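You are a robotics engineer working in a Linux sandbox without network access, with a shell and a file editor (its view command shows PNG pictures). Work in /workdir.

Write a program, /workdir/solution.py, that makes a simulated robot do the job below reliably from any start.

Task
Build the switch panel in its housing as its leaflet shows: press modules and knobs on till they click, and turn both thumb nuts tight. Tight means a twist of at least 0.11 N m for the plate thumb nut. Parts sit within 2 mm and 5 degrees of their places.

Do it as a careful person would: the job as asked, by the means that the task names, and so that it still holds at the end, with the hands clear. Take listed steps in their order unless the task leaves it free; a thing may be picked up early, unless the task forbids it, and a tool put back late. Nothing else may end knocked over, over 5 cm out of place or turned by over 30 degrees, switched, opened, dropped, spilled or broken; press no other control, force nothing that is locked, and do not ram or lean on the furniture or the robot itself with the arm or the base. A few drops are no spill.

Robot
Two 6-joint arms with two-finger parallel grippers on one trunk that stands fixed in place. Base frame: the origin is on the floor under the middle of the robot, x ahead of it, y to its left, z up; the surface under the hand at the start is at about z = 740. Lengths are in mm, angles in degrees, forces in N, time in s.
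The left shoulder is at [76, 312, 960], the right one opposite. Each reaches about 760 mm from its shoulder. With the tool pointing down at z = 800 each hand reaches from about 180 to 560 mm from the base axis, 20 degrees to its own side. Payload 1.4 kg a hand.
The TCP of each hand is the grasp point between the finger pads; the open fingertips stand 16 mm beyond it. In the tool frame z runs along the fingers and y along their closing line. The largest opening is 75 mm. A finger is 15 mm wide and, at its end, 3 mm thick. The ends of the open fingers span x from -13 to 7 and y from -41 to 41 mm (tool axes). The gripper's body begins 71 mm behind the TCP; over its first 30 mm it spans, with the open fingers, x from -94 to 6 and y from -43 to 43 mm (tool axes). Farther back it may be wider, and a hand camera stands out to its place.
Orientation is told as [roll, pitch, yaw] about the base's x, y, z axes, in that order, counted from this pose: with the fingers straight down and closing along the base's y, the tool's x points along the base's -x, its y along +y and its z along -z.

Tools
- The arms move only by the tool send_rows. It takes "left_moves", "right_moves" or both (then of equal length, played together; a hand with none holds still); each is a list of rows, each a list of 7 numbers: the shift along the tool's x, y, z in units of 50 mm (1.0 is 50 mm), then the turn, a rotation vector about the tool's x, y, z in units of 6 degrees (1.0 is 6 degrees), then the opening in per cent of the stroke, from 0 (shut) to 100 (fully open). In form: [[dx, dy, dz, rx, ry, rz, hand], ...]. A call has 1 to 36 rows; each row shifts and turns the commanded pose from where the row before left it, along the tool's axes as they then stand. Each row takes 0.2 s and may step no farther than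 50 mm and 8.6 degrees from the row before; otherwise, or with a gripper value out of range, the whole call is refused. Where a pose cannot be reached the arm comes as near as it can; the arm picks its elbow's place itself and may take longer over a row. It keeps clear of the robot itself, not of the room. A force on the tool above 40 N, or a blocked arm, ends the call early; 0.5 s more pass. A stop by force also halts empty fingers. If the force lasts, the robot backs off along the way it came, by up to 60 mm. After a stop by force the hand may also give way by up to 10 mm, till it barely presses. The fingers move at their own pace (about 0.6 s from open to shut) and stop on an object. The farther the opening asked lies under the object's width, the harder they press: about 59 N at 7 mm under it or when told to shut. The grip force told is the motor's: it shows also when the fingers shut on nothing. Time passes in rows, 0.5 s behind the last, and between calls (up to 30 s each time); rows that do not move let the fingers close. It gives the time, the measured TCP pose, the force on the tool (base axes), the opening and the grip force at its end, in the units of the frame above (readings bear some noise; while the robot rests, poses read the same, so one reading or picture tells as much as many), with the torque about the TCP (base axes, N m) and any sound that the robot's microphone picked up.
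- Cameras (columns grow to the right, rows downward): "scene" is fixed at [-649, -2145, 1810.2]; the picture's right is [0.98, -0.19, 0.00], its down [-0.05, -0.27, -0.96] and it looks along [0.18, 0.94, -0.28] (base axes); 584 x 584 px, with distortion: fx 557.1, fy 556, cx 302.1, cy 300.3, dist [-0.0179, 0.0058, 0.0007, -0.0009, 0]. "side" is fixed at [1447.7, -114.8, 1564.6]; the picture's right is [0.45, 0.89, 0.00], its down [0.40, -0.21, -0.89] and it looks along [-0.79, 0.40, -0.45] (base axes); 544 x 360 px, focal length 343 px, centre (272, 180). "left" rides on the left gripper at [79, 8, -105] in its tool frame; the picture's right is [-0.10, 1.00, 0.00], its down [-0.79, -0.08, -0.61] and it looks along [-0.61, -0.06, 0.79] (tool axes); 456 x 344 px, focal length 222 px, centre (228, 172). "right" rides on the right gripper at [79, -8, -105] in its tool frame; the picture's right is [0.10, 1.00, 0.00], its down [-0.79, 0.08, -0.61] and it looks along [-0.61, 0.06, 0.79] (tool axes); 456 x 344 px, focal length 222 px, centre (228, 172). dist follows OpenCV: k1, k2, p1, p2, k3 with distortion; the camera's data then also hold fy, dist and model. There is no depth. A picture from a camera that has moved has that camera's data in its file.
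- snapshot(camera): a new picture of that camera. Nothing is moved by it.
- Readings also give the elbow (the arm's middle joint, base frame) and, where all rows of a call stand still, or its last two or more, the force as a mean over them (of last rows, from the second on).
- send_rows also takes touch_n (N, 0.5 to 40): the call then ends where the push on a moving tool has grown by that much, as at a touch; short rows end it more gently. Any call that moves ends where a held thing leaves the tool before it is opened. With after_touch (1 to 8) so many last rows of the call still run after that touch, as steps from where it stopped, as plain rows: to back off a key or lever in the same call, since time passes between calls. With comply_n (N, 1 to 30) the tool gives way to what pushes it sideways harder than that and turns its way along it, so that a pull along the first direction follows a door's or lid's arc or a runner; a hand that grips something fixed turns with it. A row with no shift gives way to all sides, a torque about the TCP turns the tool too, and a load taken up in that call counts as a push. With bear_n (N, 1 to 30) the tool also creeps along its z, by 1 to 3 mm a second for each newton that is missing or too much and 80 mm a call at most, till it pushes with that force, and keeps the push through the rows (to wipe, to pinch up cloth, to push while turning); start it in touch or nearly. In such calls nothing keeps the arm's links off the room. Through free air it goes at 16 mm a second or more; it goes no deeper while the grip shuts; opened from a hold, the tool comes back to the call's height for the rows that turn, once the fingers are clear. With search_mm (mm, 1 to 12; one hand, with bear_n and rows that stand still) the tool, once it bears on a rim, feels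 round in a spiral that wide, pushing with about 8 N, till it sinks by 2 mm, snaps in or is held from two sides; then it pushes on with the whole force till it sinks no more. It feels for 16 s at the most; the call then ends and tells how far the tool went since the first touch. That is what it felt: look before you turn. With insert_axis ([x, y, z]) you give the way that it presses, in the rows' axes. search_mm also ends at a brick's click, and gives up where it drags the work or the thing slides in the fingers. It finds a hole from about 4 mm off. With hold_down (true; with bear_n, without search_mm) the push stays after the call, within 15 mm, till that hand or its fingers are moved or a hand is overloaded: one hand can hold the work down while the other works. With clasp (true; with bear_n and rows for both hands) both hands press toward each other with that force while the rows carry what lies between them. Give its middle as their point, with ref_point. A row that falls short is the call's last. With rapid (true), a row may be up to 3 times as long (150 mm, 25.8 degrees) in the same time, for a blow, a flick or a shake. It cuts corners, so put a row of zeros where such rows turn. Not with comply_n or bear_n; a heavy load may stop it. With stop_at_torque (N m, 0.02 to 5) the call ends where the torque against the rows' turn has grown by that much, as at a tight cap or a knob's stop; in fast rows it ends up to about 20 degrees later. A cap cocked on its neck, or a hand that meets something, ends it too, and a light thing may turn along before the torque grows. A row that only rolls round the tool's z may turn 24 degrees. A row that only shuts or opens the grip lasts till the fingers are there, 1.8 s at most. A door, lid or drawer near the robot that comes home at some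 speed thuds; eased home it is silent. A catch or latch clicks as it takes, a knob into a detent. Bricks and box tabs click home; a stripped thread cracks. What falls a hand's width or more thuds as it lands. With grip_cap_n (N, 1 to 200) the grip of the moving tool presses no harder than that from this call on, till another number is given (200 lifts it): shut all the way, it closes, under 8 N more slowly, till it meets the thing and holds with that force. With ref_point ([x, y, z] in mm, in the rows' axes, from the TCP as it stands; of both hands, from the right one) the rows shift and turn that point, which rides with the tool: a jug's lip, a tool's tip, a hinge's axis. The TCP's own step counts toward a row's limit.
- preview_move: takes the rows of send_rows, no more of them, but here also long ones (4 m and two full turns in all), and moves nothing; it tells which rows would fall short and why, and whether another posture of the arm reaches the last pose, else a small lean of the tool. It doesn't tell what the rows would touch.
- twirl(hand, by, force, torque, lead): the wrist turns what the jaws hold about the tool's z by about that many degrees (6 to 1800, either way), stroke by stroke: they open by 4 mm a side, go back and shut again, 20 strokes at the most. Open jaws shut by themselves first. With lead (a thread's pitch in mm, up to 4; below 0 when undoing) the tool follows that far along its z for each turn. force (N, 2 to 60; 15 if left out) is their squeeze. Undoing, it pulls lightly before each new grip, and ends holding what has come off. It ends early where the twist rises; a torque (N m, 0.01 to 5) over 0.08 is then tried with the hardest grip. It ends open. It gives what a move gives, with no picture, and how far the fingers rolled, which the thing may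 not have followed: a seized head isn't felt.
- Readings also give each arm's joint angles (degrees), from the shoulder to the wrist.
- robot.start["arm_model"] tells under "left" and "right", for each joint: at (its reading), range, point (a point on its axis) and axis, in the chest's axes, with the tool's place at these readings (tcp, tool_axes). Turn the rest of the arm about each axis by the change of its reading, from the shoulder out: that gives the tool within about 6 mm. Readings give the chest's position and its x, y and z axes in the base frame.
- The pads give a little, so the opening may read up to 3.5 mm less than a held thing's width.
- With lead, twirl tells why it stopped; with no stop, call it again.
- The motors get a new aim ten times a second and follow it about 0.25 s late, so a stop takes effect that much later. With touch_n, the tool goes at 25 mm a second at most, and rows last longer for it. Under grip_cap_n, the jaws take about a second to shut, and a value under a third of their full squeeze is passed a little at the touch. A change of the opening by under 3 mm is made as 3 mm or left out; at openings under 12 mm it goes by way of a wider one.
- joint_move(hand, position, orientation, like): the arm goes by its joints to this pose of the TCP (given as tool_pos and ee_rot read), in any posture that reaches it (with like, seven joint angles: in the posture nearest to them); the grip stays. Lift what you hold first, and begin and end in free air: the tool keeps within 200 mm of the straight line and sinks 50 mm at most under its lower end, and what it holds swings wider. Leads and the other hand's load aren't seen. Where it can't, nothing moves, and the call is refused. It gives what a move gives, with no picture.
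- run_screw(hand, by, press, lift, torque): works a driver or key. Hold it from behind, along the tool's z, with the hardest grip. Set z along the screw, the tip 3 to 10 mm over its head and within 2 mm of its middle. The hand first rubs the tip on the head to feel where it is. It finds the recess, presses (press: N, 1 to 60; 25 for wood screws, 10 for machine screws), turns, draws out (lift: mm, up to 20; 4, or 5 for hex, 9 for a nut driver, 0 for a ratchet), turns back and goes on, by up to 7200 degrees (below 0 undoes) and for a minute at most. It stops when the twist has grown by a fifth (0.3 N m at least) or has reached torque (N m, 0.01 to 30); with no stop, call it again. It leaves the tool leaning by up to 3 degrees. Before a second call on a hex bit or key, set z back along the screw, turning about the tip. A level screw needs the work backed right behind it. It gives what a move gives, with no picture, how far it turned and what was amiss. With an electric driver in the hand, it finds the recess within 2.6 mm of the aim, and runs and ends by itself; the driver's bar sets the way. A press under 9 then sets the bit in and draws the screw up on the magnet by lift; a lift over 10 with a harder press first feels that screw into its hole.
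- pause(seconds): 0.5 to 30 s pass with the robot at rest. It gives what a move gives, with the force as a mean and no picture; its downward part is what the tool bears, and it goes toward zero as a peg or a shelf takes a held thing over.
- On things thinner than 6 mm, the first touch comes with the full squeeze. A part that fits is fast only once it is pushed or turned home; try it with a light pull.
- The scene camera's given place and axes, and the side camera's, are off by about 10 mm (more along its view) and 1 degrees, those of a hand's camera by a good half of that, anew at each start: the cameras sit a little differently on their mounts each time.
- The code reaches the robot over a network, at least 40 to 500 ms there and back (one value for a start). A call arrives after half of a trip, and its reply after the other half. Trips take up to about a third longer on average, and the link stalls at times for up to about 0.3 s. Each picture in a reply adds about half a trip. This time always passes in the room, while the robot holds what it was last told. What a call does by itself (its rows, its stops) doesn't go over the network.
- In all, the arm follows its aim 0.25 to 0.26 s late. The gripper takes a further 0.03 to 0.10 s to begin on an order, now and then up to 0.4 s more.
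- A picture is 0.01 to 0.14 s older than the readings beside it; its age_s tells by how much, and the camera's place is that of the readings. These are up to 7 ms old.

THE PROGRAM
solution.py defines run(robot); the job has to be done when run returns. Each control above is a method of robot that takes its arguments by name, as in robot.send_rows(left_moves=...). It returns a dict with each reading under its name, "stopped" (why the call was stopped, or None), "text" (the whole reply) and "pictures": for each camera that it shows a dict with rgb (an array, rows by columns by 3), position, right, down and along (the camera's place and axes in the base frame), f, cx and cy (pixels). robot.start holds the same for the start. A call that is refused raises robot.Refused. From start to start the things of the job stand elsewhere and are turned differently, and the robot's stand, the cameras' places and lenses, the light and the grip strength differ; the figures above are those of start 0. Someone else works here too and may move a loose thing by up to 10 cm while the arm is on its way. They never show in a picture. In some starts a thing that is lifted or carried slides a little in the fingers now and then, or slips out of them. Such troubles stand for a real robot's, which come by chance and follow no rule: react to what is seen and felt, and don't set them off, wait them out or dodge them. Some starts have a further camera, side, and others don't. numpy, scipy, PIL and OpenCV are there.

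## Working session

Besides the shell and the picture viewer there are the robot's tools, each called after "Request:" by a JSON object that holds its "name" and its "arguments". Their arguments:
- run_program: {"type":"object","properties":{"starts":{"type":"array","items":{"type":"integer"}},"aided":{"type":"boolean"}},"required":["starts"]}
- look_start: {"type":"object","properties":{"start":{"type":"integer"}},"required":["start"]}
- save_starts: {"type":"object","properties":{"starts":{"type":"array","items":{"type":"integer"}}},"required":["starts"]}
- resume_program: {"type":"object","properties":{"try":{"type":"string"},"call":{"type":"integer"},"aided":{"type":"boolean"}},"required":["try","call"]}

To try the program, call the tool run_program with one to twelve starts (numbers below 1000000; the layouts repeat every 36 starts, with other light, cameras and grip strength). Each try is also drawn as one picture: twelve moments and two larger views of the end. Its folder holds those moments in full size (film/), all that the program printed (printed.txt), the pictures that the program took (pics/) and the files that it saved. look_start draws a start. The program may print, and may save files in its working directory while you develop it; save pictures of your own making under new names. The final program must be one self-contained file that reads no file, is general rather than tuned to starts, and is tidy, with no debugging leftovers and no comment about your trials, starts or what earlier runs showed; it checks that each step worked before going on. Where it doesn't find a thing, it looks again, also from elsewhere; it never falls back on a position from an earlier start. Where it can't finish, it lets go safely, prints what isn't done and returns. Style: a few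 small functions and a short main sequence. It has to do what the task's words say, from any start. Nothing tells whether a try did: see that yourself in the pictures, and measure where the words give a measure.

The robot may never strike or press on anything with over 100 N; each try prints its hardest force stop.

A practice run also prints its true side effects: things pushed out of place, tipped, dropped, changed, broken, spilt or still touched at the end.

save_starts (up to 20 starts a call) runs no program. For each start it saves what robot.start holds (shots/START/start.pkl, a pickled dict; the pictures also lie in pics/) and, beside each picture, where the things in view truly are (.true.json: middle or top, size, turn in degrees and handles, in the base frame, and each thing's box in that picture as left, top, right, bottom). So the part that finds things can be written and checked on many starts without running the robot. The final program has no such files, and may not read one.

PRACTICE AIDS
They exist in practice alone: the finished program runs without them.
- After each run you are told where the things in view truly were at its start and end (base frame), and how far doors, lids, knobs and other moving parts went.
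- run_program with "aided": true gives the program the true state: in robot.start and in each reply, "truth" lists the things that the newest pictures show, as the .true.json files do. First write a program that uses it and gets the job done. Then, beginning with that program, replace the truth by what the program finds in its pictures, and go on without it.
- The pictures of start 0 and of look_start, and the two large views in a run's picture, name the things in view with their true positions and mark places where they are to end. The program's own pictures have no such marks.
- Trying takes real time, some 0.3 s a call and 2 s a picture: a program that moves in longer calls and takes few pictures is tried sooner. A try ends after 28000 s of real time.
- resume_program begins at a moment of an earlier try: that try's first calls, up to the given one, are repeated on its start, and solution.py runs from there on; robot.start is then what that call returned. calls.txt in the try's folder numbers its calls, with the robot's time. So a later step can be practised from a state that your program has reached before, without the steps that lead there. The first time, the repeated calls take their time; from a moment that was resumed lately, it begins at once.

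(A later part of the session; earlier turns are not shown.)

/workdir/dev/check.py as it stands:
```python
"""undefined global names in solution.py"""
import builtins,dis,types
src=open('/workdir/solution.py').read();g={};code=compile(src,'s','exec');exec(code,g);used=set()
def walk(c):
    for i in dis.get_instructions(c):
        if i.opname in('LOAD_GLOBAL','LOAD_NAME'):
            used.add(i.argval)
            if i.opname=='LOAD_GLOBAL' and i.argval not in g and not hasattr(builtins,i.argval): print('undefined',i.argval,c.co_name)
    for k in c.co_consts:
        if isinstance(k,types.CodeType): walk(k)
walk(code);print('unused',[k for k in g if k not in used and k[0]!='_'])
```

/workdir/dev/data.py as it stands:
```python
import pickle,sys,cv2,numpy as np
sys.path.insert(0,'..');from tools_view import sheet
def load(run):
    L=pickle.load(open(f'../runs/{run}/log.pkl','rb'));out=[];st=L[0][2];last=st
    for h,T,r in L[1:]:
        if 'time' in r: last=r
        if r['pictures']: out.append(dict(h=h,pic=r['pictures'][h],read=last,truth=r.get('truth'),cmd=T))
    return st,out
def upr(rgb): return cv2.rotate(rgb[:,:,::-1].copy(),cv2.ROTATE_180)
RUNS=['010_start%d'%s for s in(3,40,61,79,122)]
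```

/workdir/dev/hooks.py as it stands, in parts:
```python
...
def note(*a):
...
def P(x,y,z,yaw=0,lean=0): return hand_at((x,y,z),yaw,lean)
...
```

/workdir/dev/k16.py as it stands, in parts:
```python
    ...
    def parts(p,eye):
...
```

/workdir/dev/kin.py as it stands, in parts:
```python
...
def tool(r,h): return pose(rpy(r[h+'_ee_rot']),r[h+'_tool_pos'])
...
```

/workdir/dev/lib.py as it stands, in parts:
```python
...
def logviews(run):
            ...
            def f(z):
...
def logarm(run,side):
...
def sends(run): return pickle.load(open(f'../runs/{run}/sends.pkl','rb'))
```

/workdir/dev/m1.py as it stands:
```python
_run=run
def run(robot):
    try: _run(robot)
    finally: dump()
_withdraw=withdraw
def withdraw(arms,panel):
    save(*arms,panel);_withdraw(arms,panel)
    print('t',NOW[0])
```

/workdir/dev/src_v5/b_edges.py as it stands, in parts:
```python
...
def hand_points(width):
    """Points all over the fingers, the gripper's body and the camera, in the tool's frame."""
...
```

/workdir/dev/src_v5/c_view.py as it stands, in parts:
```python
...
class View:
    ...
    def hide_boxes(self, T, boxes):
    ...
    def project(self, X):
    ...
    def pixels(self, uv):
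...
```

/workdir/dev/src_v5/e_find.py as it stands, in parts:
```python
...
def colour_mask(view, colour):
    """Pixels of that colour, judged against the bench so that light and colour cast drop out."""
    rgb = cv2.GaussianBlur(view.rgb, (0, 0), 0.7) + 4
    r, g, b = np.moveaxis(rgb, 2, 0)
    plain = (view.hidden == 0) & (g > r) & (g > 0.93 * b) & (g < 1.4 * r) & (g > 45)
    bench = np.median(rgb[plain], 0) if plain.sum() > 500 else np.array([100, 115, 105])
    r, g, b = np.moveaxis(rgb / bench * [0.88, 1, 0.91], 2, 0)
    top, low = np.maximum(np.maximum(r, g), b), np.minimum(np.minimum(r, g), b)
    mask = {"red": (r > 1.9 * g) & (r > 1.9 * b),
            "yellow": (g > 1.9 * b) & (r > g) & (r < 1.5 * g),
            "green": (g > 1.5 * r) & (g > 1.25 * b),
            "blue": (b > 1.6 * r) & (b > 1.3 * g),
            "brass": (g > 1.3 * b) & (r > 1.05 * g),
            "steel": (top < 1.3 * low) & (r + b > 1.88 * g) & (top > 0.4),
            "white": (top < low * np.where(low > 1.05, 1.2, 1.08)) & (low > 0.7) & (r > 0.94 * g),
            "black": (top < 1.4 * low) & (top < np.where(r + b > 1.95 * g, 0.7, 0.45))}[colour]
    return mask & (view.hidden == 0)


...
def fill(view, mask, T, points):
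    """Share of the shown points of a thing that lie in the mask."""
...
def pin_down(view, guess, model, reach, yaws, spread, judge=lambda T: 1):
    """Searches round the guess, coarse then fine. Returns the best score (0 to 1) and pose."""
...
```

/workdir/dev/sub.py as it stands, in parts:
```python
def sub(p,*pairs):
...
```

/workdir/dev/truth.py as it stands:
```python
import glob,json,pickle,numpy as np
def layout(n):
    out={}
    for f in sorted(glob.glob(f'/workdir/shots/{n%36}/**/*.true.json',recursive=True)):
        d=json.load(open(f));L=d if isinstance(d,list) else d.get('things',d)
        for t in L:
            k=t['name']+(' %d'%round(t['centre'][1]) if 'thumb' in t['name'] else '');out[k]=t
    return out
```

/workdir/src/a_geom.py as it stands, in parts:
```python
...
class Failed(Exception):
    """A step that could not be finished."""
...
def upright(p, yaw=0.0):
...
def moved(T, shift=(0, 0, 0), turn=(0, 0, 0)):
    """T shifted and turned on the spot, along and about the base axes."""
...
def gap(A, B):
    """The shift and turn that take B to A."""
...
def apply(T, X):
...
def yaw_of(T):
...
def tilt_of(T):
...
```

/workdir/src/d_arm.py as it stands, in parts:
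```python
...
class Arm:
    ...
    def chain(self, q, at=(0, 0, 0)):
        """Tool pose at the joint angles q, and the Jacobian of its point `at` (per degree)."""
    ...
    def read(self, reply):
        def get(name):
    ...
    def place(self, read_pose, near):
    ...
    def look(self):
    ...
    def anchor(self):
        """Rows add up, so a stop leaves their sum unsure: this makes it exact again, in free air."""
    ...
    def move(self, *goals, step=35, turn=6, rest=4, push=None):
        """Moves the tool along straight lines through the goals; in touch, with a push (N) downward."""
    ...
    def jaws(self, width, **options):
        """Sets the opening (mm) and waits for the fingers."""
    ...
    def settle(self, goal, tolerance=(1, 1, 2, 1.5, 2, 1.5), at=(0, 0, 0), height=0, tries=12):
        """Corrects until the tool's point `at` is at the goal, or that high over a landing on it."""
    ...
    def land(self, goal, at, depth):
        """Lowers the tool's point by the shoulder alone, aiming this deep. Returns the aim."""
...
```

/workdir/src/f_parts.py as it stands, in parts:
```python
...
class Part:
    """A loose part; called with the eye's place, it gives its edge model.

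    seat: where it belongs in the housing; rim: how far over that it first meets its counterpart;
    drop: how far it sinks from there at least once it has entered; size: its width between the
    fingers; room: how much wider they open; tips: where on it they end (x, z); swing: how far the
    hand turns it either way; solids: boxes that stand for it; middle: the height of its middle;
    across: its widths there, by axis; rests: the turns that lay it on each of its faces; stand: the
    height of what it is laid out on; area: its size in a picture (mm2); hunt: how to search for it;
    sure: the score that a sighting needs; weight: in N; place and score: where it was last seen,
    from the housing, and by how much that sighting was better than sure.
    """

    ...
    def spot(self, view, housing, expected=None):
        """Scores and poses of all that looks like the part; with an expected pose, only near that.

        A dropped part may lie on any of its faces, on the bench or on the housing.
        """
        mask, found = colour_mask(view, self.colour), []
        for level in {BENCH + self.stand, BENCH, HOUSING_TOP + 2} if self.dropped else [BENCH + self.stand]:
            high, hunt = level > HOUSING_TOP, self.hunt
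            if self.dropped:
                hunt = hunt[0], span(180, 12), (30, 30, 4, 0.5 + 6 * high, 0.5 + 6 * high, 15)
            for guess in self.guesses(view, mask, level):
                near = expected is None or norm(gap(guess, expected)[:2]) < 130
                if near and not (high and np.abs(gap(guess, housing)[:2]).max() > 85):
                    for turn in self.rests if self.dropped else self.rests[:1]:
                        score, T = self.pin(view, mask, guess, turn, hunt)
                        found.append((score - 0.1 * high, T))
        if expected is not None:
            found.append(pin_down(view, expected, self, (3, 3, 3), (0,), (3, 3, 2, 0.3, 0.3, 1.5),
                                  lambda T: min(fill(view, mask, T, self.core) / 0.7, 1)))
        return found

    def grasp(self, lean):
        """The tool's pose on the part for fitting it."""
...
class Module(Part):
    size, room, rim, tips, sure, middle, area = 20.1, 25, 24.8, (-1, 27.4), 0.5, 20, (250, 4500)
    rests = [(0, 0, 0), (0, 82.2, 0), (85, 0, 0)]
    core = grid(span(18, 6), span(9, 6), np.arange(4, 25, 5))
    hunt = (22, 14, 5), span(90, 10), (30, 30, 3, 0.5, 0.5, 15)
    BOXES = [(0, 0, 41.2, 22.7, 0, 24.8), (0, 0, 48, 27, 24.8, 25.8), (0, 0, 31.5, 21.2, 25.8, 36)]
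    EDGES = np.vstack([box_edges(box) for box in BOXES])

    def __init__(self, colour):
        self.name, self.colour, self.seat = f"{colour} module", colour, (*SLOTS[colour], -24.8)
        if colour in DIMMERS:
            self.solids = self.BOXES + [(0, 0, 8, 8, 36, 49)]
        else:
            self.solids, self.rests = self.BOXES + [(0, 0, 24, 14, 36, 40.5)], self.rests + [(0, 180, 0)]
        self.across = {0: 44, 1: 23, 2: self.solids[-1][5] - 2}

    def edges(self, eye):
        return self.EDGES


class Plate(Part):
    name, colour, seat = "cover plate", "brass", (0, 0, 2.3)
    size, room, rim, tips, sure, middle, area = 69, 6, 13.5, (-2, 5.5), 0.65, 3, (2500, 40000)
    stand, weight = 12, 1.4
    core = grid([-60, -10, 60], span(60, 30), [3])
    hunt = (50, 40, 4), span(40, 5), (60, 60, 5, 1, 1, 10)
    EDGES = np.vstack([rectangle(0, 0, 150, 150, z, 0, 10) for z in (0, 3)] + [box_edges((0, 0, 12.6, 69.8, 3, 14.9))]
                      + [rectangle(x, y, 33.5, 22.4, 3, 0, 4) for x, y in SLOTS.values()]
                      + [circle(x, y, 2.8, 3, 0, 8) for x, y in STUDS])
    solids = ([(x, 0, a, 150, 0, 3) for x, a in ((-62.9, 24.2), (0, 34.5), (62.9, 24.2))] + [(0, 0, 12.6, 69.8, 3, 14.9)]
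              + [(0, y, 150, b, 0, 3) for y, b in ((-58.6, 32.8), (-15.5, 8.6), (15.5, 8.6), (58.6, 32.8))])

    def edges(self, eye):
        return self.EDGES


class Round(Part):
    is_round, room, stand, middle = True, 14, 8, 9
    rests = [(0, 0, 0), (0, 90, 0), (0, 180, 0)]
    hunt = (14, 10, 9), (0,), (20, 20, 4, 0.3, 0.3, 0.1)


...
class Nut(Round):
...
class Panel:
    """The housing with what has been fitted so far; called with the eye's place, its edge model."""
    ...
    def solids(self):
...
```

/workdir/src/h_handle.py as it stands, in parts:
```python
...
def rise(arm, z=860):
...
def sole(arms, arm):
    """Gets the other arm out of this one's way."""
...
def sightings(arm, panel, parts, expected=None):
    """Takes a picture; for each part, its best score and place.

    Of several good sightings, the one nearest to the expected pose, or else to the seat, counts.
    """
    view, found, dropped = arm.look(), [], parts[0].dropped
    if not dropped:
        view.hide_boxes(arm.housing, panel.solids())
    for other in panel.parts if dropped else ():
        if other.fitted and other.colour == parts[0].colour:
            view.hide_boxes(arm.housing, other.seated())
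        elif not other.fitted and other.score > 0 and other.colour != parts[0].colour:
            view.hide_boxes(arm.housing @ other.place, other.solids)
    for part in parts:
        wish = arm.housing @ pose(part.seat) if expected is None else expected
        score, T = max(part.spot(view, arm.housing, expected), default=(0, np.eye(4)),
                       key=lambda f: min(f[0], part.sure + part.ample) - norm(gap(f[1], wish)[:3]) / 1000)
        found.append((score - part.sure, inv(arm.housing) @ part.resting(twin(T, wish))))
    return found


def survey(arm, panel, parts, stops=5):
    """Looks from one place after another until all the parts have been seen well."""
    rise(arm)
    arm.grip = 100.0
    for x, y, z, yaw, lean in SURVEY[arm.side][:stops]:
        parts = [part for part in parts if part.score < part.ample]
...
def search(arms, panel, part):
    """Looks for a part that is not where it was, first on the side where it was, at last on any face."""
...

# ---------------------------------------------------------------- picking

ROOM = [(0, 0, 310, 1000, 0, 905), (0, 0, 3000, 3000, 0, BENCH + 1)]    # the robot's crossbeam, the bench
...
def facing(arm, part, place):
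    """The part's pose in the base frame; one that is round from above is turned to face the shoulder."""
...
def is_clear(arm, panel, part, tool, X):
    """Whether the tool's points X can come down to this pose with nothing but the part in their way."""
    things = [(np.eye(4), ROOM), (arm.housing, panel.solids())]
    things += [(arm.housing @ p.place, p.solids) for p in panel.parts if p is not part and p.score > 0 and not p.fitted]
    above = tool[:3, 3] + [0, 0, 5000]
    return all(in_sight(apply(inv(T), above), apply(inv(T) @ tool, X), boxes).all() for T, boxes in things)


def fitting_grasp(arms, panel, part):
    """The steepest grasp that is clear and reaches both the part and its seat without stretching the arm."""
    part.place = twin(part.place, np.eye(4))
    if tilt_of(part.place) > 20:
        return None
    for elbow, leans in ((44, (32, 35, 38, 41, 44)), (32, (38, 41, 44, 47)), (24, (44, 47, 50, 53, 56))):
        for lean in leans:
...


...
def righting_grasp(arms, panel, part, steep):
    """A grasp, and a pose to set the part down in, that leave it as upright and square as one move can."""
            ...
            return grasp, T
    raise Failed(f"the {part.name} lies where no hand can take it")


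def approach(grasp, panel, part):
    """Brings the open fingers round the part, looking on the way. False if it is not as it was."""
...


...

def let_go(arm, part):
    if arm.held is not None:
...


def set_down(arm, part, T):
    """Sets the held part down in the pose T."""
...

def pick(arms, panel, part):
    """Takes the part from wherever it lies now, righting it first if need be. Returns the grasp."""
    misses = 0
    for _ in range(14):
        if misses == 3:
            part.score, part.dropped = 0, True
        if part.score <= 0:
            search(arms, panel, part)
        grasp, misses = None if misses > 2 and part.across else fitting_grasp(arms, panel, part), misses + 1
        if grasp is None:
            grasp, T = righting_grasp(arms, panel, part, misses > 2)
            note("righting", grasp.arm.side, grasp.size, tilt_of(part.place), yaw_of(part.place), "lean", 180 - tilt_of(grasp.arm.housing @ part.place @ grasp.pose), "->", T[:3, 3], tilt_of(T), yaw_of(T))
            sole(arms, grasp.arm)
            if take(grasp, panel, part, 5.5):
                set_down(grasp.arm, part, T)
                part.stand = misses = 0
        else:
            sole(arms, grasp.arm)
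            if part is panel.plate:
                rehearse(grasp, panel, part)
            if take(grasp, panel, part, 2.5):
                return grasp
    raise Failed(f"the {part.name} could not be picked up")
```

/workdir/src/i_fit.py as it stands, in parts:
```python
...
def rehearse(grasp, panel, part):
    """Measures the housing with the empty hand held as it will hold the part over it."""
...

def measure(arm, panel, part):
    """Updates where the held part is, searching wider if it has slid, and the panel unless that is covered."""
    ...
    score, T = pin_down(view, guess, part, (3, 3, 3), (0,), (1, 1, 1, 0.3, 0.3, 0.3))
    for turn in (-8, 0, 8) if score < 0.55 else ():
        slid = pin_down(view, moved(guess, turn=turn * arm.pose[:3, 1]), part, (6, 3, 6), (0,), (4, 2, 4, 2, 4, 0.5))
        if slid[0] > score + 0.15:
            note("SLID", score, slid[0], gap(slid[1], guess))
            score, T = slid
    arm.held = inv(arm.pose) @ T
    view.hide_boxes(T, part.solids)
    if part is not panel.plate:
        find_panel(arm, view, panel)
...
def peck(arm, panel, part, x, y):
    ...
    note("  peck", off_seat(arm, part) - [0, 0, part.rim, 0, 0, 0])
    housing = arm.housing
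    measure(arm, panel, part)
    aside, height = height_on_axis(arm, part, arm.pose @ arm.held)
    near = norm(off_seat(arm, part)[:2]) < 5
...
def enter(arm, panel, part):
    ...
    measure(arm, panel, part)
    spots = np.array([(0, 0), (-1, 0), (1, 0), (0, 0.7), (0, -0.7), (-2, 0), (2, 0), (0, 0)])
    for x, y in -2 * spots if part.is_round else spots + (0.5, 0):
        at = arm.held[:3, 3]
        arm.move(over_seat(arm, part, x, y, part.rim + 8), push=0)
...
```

```bash
cd /workdir/dev; cat > k27.py <<'E'
from lib import *
import os
for r in sorted(glob.glob('../runs/033*')+glob.glob('../runs/035*')+glob.glob('../runs/039*')):
    run=os.path.basename(r);S=sends(run);out=[];w={}
    for s in S:
        if len(s['aims'])==0 and s['width']<w.get(s['side'],0)-15 and 19<s['width']<27:
            arm=logarm(run,s['side']);P=lambda q:arm.chain(q+arm.offset)[0]
            d=gap(P(s['q']),P(s['q0']))[:3];out.append('%.1f/%.1f'%(norm(d[:2]),d[2]))
        w[s['side']]=s['width']
    print(run,' '.join(out))
E
python k27.py; grep -n -B3 -A3 " 95\.[0-9] " ../runs/039_start2019/calls.txt | cut -c1-200
```

```text
033_start1015 0.2/0.5 0.1/-0.0 0.5/-0.1 0.8/0.6 1.2/-0.4 1.5/-0.3 0.3/-0.0 0.4/0.0 0.5/1.0
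033_start1016 0.5/-0.2 0.8/0.1 0.3/-0.0 0.4/0.2 0.6/-0.3 0.5/-0.3 0.4/-0.4 0.6/0.3 0.4/-0.0
033_start1018 1.8/1.9 0.5/-0.0 0.1/-0.1 0.7/1.7 0.7/-0.6 1.1/0.8
033_start1019 0.2/0.0 0.2/-0.1 0.4/0.1 0.6/-0.4 0.8/-0.0 0.3/0.4 0.5/0.2
033_start1020 1.1/0.6 0.1/-0.0 0.2/-0.1 0.2/-0.2 0.9/2.8 1.7/0.9
033_start1021 0.3/0.0 0.5/-0.5 0.6/-0.9 1.2/2.3 0.2/0.2 0.1/-0.0
033_start1022 2.2/2.4 1.2/0.6 4.9/5.5 0.6/-0.1 0.3/0.1 0.1/0.2 0.4/-0.1 1.1/0.3
033_start1023 0.2/-0.0 0.4/-0.1 0.1/0.1 0.8/-0.3 0.4/-1.0 0.5/-1.7 0.4/0.1
033_start1024 0.6/-0.1 0.5/0.0 0.4/0.0 2.9/1.8 0.7/0.1 0.1/0.0 1.6/2.6
033_start1026 0.6/-0.1 1.0/0.1 0.8/1.1 0.4/-0.1 0.2/-0.1 0.9/-0.3 0.7/-0.4
033_start1027 0.2/-0.3 0.5/0.1 3.1/5.7 0.2/-0.1 0.1/-0.1 0.6/0.9
033_start1028 1.2/1.6 0.3/-0.1 0.6/0.1 0.3/-0.1 0.6/0.3 0.2/0.0 1.6/0.5
035_start1010 0.7/0.3 0.2/-0.0 1.1/-0.1 0.0/-0.1 0.1/-0.1 0.1/-0.2
035_start1014 0.2/-0.8 0.2/-0.0 0.3/-0.0 0.1/-0.1 0.2/-0.2 0.3/-0.0 0.1/-0.0
039_start2019 5.4/9.1 0.8/0.2 0.7/-0.5 0.5/-0.0 0.4/-0.2 0.3/-0.1 0.8/-0.5 0.5/0.1 0.4/-0.1 0.5/0.3
039_start2020 0.5/0.4 0.5/-0.4 0.1/0.1 0.5/-0.1 0.7/-0.3 1.3/1.0
039_start2022 4.7/5.2 0.8/-0.1 0.4/0.0 0.1/-0.3 4.4/1.6 0.3/0.1 0.2/-0.1 0.4/-0.4 1.1/0.8 0.5/0.8 1.4/4.5 0.5/0.0 1.0/0.2
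039_start2041 0.6/0.4 0.1/-0.1 1.9/4.2 0.5/0.4 0.8/0.5 0.8/0.5 0.3/-0.0
49-49 90.3 s send_rows
50-50 91.8 s send_rows
51-51 93.3 s send_rows
52:52 95.2 s send_rows
53-53 97.5 s send_rows
54-54 100.8 s send_rows
55-55 101.0 s snapshot
```

```bash
cd /workdir/dev; cat > /tmp/e.py <<'E'
from sub import sub
s=open('/workdir/src/h_handle.py').read()
a=s.index('def approach(');b=s.index('def let_go(')
new='''def is_there(arm, panel, part, slack):
    """Looks at the part again and updates its place. Whether it lies about as it did."""
    T = facing(arm, part, part.place)
    part.score, part.place = sightings(arm, panel, [part], T)[0]
    change = gap(facing(arm, part, part.place), T)
    note("spot", slack, part.score, change, tilt_of(part.place))
    return part.score > 0 and norm(change[:3]) < slack and norm(change[3:]) < 15


def approach(grasp, panel, part):
    """Brings the open fingers round the part, looking on the way. Whether that worked."""
    arm, hover = grasp.arm, (2, grasp.room / 6, 3, 2, 2, 2)

    def goal(height=0):
        return moved(facing(arm, part, part.place) @ grasp.pose, (0, 0, height))
    arm.anchor()
    arm.grip = 100.0
    for height in (65, 30):
        back = moved(goal(height), goal()[:3, 0] * [0.5, 0.5, 0] * height)
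        if not (arm.move(back if is_clear(arm, panel, part, back, hand_points(75)) else goal(height))
                and is_there(arm, panel, part, 8 + height // 2)):
            return False
    arm.grip = min(100.0, (grasp.size + grasp.room) / 0.75)
    if not arm.move(goal(30), goal(20), step=10):
        return False
    arm.settle(goal(), hover, height=16)
    if part is panel.plate:
        if not is_there(arm, panel, part, 9):
            return False
        arm.settle(goal(), hover, height=16)
    arm.land(goal(), (0, 0, 0), -1)
    note("down", NUDGES[-1], gap(arm.pose, goal()), "tilt", 180 - tilt_of(goal()))
    if gap(arm.pose, goal())[2] > 7:
        return False
    arm.settle(goal(), (1.5, 1, 2, 1.5, 2, 1.5))
    if not is_there(arm, panel, part, 8):
        return False
    arm.settle(goal(), (1, 0.7, 1.2, 1.5, 2, 1))
    note("settle", NUDGES[-1])
    return True


def take(grasp, panel, part, slack):
    """Grips the part, checks its width between the fingers and lifts it. Whether that worked."""
    arm = grasp.arm
    if approach(grasp, panel, part):
        held = inv(arm.pose) @ facing(arm, part, part.place)
        arm.jaws(0, grip_cap_n=200)
        note("shut", arm.side, arm.width)
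        if abs(arm.width - grasp.size) < slack:
            arm.held, arm.weight = held, part.weight
            rise(arm, 875)
            return True
        arm.jaws(grasp.size + grasp.room)
    rise(arm)
    return False


'''
open('/workdir/src/h_handle.py','w').write(s[:a]+new+s[b:])
sub('src/h_handle.py',
("""    view, found, dropped = arm.look(), [], parts[0].dropped
""","""    view, found, dropped = arm.look(), [], parts[0].dropped
    known = [] if expected is None else [parts[0].confirm(view, expected)]
"""),
("max(part.spot(view, arm.housing, expected), default","max(part.spot(view, arm.housing, expected) + known, default"))
sub('src/f_parts.py',
("""        if expected is not None:
            found.append(pin_down(view, expected, self, (3, 3, 3), (0,), (3, 3, 2, 0.3, 0.3, 1.5),
                                  lambda T: min(fill(view, mask, T, self.core) / 0.7, 1)))
        return found
""","""        return found

    def confirm(self, view, expected):
        \"\"\"Score and pose of the part close by the expected pose, where its colour counts for little.\"\"\"
        mask = colour_mask(view, self.colour)
        return pin_down(view, expected, self, (3, 3, 3), (0,), (3, 3, 2, 0.3, 0.3, 1.5),
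                        lambda T: np.clip(fill(view, mask, T, self.core) / 0.7, self.sure + 0.2, 1))
"""))
sub('src/i_fit.py',
("def measure(arm, panel, part):","def measure(arm, panel, part, carried=True):"),
("for turn in (-8, 0, 8) if score < 0.55 else ():","for turn in (-8, 0, 8) if carried and score < 0.55 else ():"),
("""    housing = arm.housing
    measure(arm, panel, part)
""","""    housing = arm.housing
    measure(arm, panel, part, False)
"""))
E
PYTHONPATH=. python /tmp/e.py
for r in ../runs/0[23]*; do [ -f $r/notes.txt ] && awk -v r=$r '/===== /{p=($4=="cover")} p&&/settled/{n++} p&&/ down /{d=d" "$0} p&&/pressed/{print r, n, $4,$5,$6,$7,$8,$9,$10}' $r/notes.txt; done
```

```text
../runs/023_start140 3 [4. -0.1 -2.5 0.1 -0.3 0.4] set()
../runs/028_start169 1 [-0.4 -0.8 3.6 0.2 -0.6 0.1] set()
../runs/028_start169 3 [1.7 2.5 1.6 0.1 -0.3 -0.2] set()
../runs/031_start1009 1 -0.58 [-0.2 -0.2 2. 0. -0.3 0.2]
../runs/031_start1012 1 -1.53 [-1.1 -1.1 1.2 -0.1 -0.5 0.1]
../runs/031_start1033 1 -5.54 [-0.2 1.2 -0.3 0.1 -0.7 0.1]
../runs/039_start2019 2 -0.63 [-1.5 1.1 1.5 0.1 -0.1 0.3]
../runs/039_start2020 2 -4.09 [-1.2 0.2 1.5 0. -0.1 0.1]
../runs/039_start2022 4 -1.96 [-1.3 -2.3 0.4 0.3 -0.7 -0.1]
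../runs/039_start2041 1 -3.38 [-0.9 -1.5 1.3 -0.4 0.1 0.2]
```

```bash
cd /workdir/dev; cat > /tmp/e.py <<'E'
from sub import sub
sub('src/i_fit.py',
("""    spots = np.array([(0, 0), (-1, 0), (1, 0), (0, 0.7), (0, -0.7), (-2, 0), (2, 0), (0, 0)])
    for x, y in -2 * spots if part.is_round else spots + (0.5, 0):
""","""    for x, y in part.spots:
"""),
("if slid[0] > score + 0.15:","if slid[0] > max(score, 0.7):"),
("""    arm.held = inv(arm.pose) @ T
    view.hide_boxes(T, part.solids)
""","""    if score > 0.6:
        arm.held = inv(arm.pose) @ T
    view.hide_boxes(arm.pose @ arm.held, part.solids)
"""),
("for turn in (-8, 0, 8) if carried and score < 0.55","for turn in (-8, 0, 8) if carried and score < 0.6"),
("if slid[0] > max(score, 0.7):","if slid[0] > max(score, 0.75):"))
sub('src/f_parts.py',
("""    drop: how far it sinks from there at least once it has entered; size""","""    spots: where round that it is tried; drop: how far it sinks at least once it has entered; size"""),
("""    rests = [(0, 0, 0), (0, 82.2, 0), (85, 0, 0)]
""","""    rests = [(0, 0, 0), (0, 82.2, 0), (85, 0, 0)]
    spots = (0.5, 0), (-0.5, 0), (1.5, 0), (0.5, 0.7), (0.5, -0.7), (-1.5, 0), (2.5, 0), (0.5, 0)
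"""),
("""    stand, weight = 12, 1.4
""","""    stand, weight = 12, 1.4
    spots = (0, 0), (-1, -1.3), (-1, 1.3), (1.5, 0), (-2, 0), (0.5, -2), (0.5, 2), (0, 0)
"""),
("""    rests = [(0, 0, 0), (0, 90, 0), (0, 180, 0)]
""","""    rests = [(0, 0, 0), (0, 90, 0), (0, 180, 0)]
    spots = (0, 0), (2, 0), (-2, 0), (0, -1.4), (0, 1.4), (4, 0), (-4, 0), (0, 0)
"""))
E
PYTHONPATH=. python /tmp/e.py
sed -i 's/if w\[2\]==.spot. and (nums\[1\]<0.05 or max(map(abs,nums\[2:4\]))>14)/if w[2]=="spot" and (nums[1]<0.05 or max(map(abs,nums[2:4]))>14 and part!="thumb nut")/; s/if w\[2\] in(.STOP.,.SLIPPED.,.REACH.)/if w[2] in("STOP","SLIPPED","REACH","SLID","righting")/' odd.py
cat > k28.py <<'E'
from lib import *
V=logviews('039_start2019');panel=Panel()
for k,part in ((23,Module('white')),(28,Module('white')),(84,Nut((0,60))),(88,Nut((0,60))),(93,Nut((0,60)))):
    v=V[k];T=v.tool@inv(part.grasp(180-tilt_of(v.tool)));T=upright(T[:3,3],yaw_of(T))
    s,U=part.confirm(v,T);print(k,s-part.sure,gap(U,T))
    for d in ((40,20,0),(-20,30,0),(10,-35,0)): print('    off',round(part.confirm(v,moved(T,d))[0]-part.sure,2))
E
python k28.py; sh build.sh m1.py; python check.py
```

```text
23 0.04519230769230764 [ 1.21  0.34 -0.28  0.2   0.02 -0.51]
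    off -0.08
    off -0.5
    off -0.26
28 0.07766990291262132 [ 0.27  0.14 -0.5   0.21  0.09  0.06]
    off 0.07
    off -0.27
    off -0.25
84 0.15950617283950608 [-1.81  0.86  0.07 -0.02 -0.06 -0.  ]
    off -0.12
    off -0.35
    off -0.3
88 0.14278481012658228 [ 0.02 -0.02 -2.36  0.    0.05 -0.  ]
    off -0.18
    off -0.33
    off -0.35
93 0.1224691358024691 [-0.92 -0.94 -0.94  0.02 -0.08  0.  ]
    off -0.24
    off -0.29
    off -0.32
unused ['P', 'truth', 'sound']
```

```bash
cd /workdir/dev; cat > k29.py <<'E'
from lib import *
for run,ks in (('039_start2019',(21,22,23,28)),('038_start1018',(40,41,45,48)),('039_start2020',(21,22,23))):
  V=logviews(run);part=Module('white')
  for k in ks:
    v=V[k];s,T=max(part.spot(v,v.d['housing'])+[(0,None)],key=lambda f:f[0])
    if T is None: print(k,'none');continue
    rgb = cv2.GaussianBlur(v.rgb, (0, 0), 0.7) + 4;r,g,b=np.moveaxis(rgb,2,0)
    plain = (v.hidden == 0) & (g > r) & (g > 0.93 * b) & (g < 1.4 * r) & (g > 45);bench=np.median(rgb[plain],0)
    n=(rgb/bench*[0.88,1,0.91])[v.pixels(v.project(apply(T,part.core)))]
    print(run,k,round(s,2),'fill %.2f'%fill(v,colour_mask(v,'white'),T,part.core),bench,np.median(n,0),'top/low',np.percentile(n.max(1)/n.min(1),[25,50,75]),'low',np.percentile(n.min(1),[25,50,75]),'r/g',np.percentile(n[:,0]/n[:,1],[25,50,75]))
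E
python k29.py
```

```text
039_start2019 21 0.6 fill 0.82 [116.45 127.83 113.35] [1.03 1.06 1.05] top/low [1.02 1.04 1.05] low [0.89 1.03 1.16] r/g [0.95 0.97 0.98]
039_start2019 22 0.52 fill 0.62 [125.27 137.38 121.91] [0.84 0.88 0.85] top/low [1.04 1.05 1.07] low [0.78 0.84 0.97] r/g [0.93 0.95 0.97]
039_start2019 23 0.23 fill 0.29 [141.77 154.35 137.63] [0.76 0.8  0.78] top/low [1.06 1.07 1.08] low [0.69 0.75 0.78] r/g [0.93 0.94 0.95]
039_start2019 28 0.41 fill 0.68 [137.48 149.87 133.55] [0.81 0.85 0.82] top/low [1.04 1.05 1.06] low [0.7  0.8  0.88] r/g [0.94 0.95 0.96]
038_start1018 40 0.42 fill 0.51 [136.71 149.35 144.99] [1.15 1.22 1.17] top/low [1.06 1.06 1.07] low [1.09 1.15 1.24] r/g [0.93 0.94 0.95]
41 none
038_start1018 45 0.22 fill 0.44 [132.6  144.71 141.14] [1.01 1.07 1.03] top/low [1.06 1.06 1.07] low [0.86 1.01 1.18] r/g [0.94 0.94 0.95]
038_start1018 48 0.36 fill 0.48 [139.16 151.89 147.63] [1.15 1.22 1.17] top/low [1.06 1.06 1.07] low [1.09 1.15 1.25] r/g [0.93 0.94 0.95]
039_start2020 21 0.34 fill 0.90 [80.99 85.66 75.32] [0.97 1.01 1.03] top/low [1.03 1.05 1.07] low [0.95 0.97 1.  ] r/g [0.96 0.97 0.97]
039_start2020 22 0.8 fill 0.98 [109.38 117.93 102.49] [1.31 1.33 1.33] top/low [1.02 1.02 1.03] low [1.17 1.31 1.42] r/g [0.97 0.98 0.98]
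039_start2020 23 0.84 fill 0.97 [104.34 112.39  97.49] [1.11 1.15 1.15] top/low [1.03 1.03 1.04] low [1.03 1.11 1.22] r/g [0.97 0.97 0.98]
```

```bash
cd /workdir/dev; cat k13.py; cat > k30.py <<'E'
from lib import *
import os
from multiprocessing import Pool
old=colour_mask
def variant(a,b,c):
    def f(view,colour):
        rgb = cv2.GaussianBlur(view.rgb, (0, 0), 0.7) + 4
        r, g, bb = np.moveaxis(rgb, 2, 0)
        plain = (view.hidden == 0) & (g > r) & (g > 0.93 * bb) & (g < 1.4 * r) & (g > 45)
        bench = np.median(rgb[plain], 0) if plain.sum() > 500 else np.array([100, 115, 105])
        r, g, bb = np.moveaxis(rgb / bench * [0.88, 1, 0.91], 2, 0)
        top, low = np.maximum(np.maximum(r, g), bb), np.minimum(np.minimum(r, g), bb)
        return (top < low * np.where(low > 1.05, 1.2, a)) & (low > c) & (r > b * g)&(view.hidden==0)
    return f
VAR=[(1.08,.94,.7),(1.09,.93,.7),(1.10,.92,.65)]
def job(run):
    global colour_mask
    V=logviews(run);out=[];name=None;ks=[]
    for l in open(f'../runs/{run}/notes.txt'):
        w=l.split()
        if len(w)<3: continue
        if w[2]=='=====': name=w[3]
        if w[2]=='spot' and name=='white': ks.append((int(w[1]),'near'))
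        if w[2]=='calibrated' and w[3]=='left': ks+=[(int(w[1])+1,'far')]
    for k,kind in ks[:5]:
        v=V[k];v.hide_boxes(v.d['housing'],Panel().solids());row=[]
        for var in VAR:
            colour_mask=variant(*var);row.append(max([s for s,T in Module('white').spot(v,v.d['housing'])]+[0]))
        out.append((kind,row))
    return out
runs=[os.path.basename(r) for r in sorted(glob.glob('../runs/033*')+glob.glob('../runs/035*')+glob.glob('../runs/039*'))]
with Pool(2) as p: R=sum(p.map(job,runs),[])
for kind in('far','near'):
    A=np.array([r for k,r in R if k==kind]);print(kind,len(A),'mean',A.mean(0),'ok',(A>.5).mean(0),'ample',(A>.62).mean(0))
E
time python k30.py
```

```text
from lib import *
from truth import layout
import multiprocessing as mp
def one(r):
    n=int(r.split('start')[1]);L=layout(n);V=logviews(r);panel=Panel();out=[]
    notes=open(f'../runs/{r}/notes.txt').read().split('\n');last=int([l for l in notes if '=====' in l][0].split()[1])
    for k,v in enumerate(V[:last+1]):
        if v.d['housing'] is None: continue
        v.hide(apply(v.d['housing'], grid([-73, 73], [-73, 73], [-43, 2])))
        for p in panel.parts[:8]+panel.knobs:
            true=[t['centre'] for name,t in L.items() if all(w in name for w in p.name.split())]
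            for s,T in p.spot(v):
                d=min([norm(T[:2,3]-t[:2]) for t in true]+[999])
                out.append((r,k,p.name,s-p.sure,d,T[:3,3]))
    return out
if __name__=='__main__':
    runs=[r.split('/')[-1] for r in sorted(glob.glob('../runs/031_*')+glob.glob('../runs/02[1-4]_*')) if 'calibrated' in open(r+'/notes.txt').read()]+sys.argv[1:]
    res=sum(mp.Pool(2).map(one,runs),[])
    for name in dict.fromkeys(x[2] for x in res):
        good=[x[3] for x in res if x[2]==name and x[4]<18];bad=sorted([x for x in res if x[2]==name and x[4]>=18],key=lambda x:-x[3])
        print('%-14s good n=%d'%(name,len(good)),np.percentile(good,[10,30,50,90]),'bad n=%d'%len(bad),[(x[0][4:],x[1],round(float(x[3]),2),np.int32(x[5][:2]).tolist()) for x in bad[:2]])
far 18 mean [0.62 0.62 0.62] ok [0.67 0.67 0.67] ample [0.67 0.67 0.67]
near 57 mean [0.79 0.79 0.79] ok [0.98 0.98 0.98] ample [0.93 0.93 0.93]
real	0m52.306s
user	1m37.668s
sys	0m4.188s
```

```bash
cd /workdir/dev; sed -i 's/colour_mask=variant/import lib;lib.colour_mask=variant/' k30.py; python k30.py
```

```text
far 18 mean [0.62 0.64 0.66] ok [0.67 0.72 0.78] ample [0.67 0.67 0.72]
near 57 mean [0.79 0.8  0.82] ok [0.98 0.98 1.  ] ample [0.93 0.98 1.  ]
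```

```bash
cd /workdir/dev; python - <<'E'
from sub import sub
sub('src/e_find.py',('np.where(low > 1.05, 1.2, 1.08)) & (low > 0.7) & (r > 0.94 * g)','np.where(low > 1.05, 1.2, 1.1)) & (low > 0.65) & (r > 0.92 * g)'))
sub('dev/k13.py',('p.spot(v)',"p.spot(v,v.d['housing'])"),("glob.glob('../runs/031_*')+glob.glob('../runs/02[1-4]_*')","glob.glob('../runs/03[139]_*')"))
E
time python k13.py; sh build.sh m1.py; python check.py
```

```text
blue module    good n=85 [0.19 0.31 0.35 0.44] bad n=102 [('start1015', 6, 0.33, [367, 123]), ('start1015', 9, 0.29, [366, 122])]
white module   good n=46 [0.06 0.29 0.35 0.4 ] bad n=263 [('start1015', 6, 0.33, [352, 230]), ('start1033', 10, 0.11, [519, 374])]
black module   good n=50 [0.01 0.18 0.25 0.33] bad n=297 [('start1014', 7, 0.36, [627, 197]), ('start1009', 7, 0.34, [559, 251])]
yellow module  good n=75 [0.02 0.29 0.34 0.41] bad n=243 [('start1014', 5, 0.46, [498, 188]), ('start1014', 7, 0.45, [501, 191])]
cover plate    good n=98 [0.08 0.17 0.21 0.26] bad n=143 [('start1027', 6, 0.26, [603, -120]), ('start1027', 5, 0.25, [599, -118])]
thumb nut      good n=142 [0.16 0.22 0.24 0.29] bad n=6 [('start1015', 7, 0.13, [409, -47]), ('start1023', 8, -0.04, [533, -62])]
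yellow knob    good n=71 [-0.19  0.09  0.18  0.26] bad n=146 [('start1027', 5, 0.28, [649, 230]), ('start1027', 6, 0.22, [440, -153])]
blue knob      good n=90 [0.22 0.28 0.28 0.28] bad n=10 [('start1027', 6, 0.28, [439, -99]), ('start1027', 7, 0.28, [439, -98])]
black knob     good n=96 [0.09 0.21 0.24 0.28] bad n=221 [('start1027', 7, 0.24, [437, -46]), ('start2019', 15, 0.08, [710, 145])]
green module   good n=57 [0.08 0.22 0.31 0.41] bad n=12 [('start1015', 7, 0.26, [568, 184]), ('start1015', 5, -0.09, [564, 182])]
red module     good n=42 [-0.13  0.15  0.28  0.39] bad n=17 [('start1014', 7, 0.4, [646, 279]), ('start1015', 5, 0.33, [677, 276])]
unused ['P', 'truth', 'sound']
real	2m35.847s
user	4m41.459s
sys	0m2.782s
```

```bash
cd /workdir/dev; python - <<'E'
from sub import sub
s=open('/workdir/src/h_handle.py').read()
a=s.index('def pick(')
new='''def pick(arms, panel, part):
    """Takes the part from wherever it lies now, righting it first if need be. Returns the grasp."""
    misses = 0
    for _ in range(14):
        if misses == 3:
            take_stock(arms, panel, part)
        if part.score <= 0:
            search(arms, panel, part)
        misses += 1
        if (misses < 4 or not part.across) and (grasp := fitting_grasp(arms, panel, part)):
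            sole(arms, grasp.arm)
            if part is panel.plate:
                rehearse(grasp, panel, part)
            if take(grasp, panel, part, 2.5):
                return grasp
        elif plan := righting_grasp(arms, panel, part, misses > 3):
            grasp, T = plan
            note("righting", grasp.arm.side, grasp.size, tilt_of(part.place), yaw_of(part.place), "lean", 180 - tilt_of(grasp.arm.housing @ part.place @ grasp.pose), "->", T[:3, 3], tilt_of(T), yaw_of(T))
            sole(arms, grasp.arm)
            if take(grasp, panel, part, 5.5):
                set_down(grasp.arm, part, T)
                part.stand = misses = 0
    raise Failed(f"the {part.name} could not be picked up")


'''
open('/workdir/src/h_handle.py','w').write(s[:a]+new)
sub('src/h_handle.py',
('''    raise Failed(f"the {part.name} lies where no hand can take it")
''','''    return None
'''),
('''# ---------------------------------------------------------------- picking
''','''def take_stock(arms, panel, part):
    """Forgets where the loose parts were and looks for the others; this one may now lie on any face."""
    others = [other for other in panel.parts if not other.fitted and other is not part]
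    for other in others:
        other.score = 0
    for arm in arms:
        survey(sole(arms, arm), panel, others)
    part.score, part.dropped = 0, True


# ---------------------------------------------------------------- picking
'''),
('''    things += [(arm.housing @ p.place, p.solids) for p in panel.parts if p is not part and p.score > 0 and not p.fitted]
''','''    things += [(arm.housing @ other.place, other.solids) for other in panel.parts
               if other.score > 0 and not other.fitted and norm(gap(other.place, part.place)[:2]) > 20]
'''))
E
sh build.sh m1.py; python check.py; python -V
```

```text
unused ['P', 'truth', 'sound']
Python 3.13.15
```

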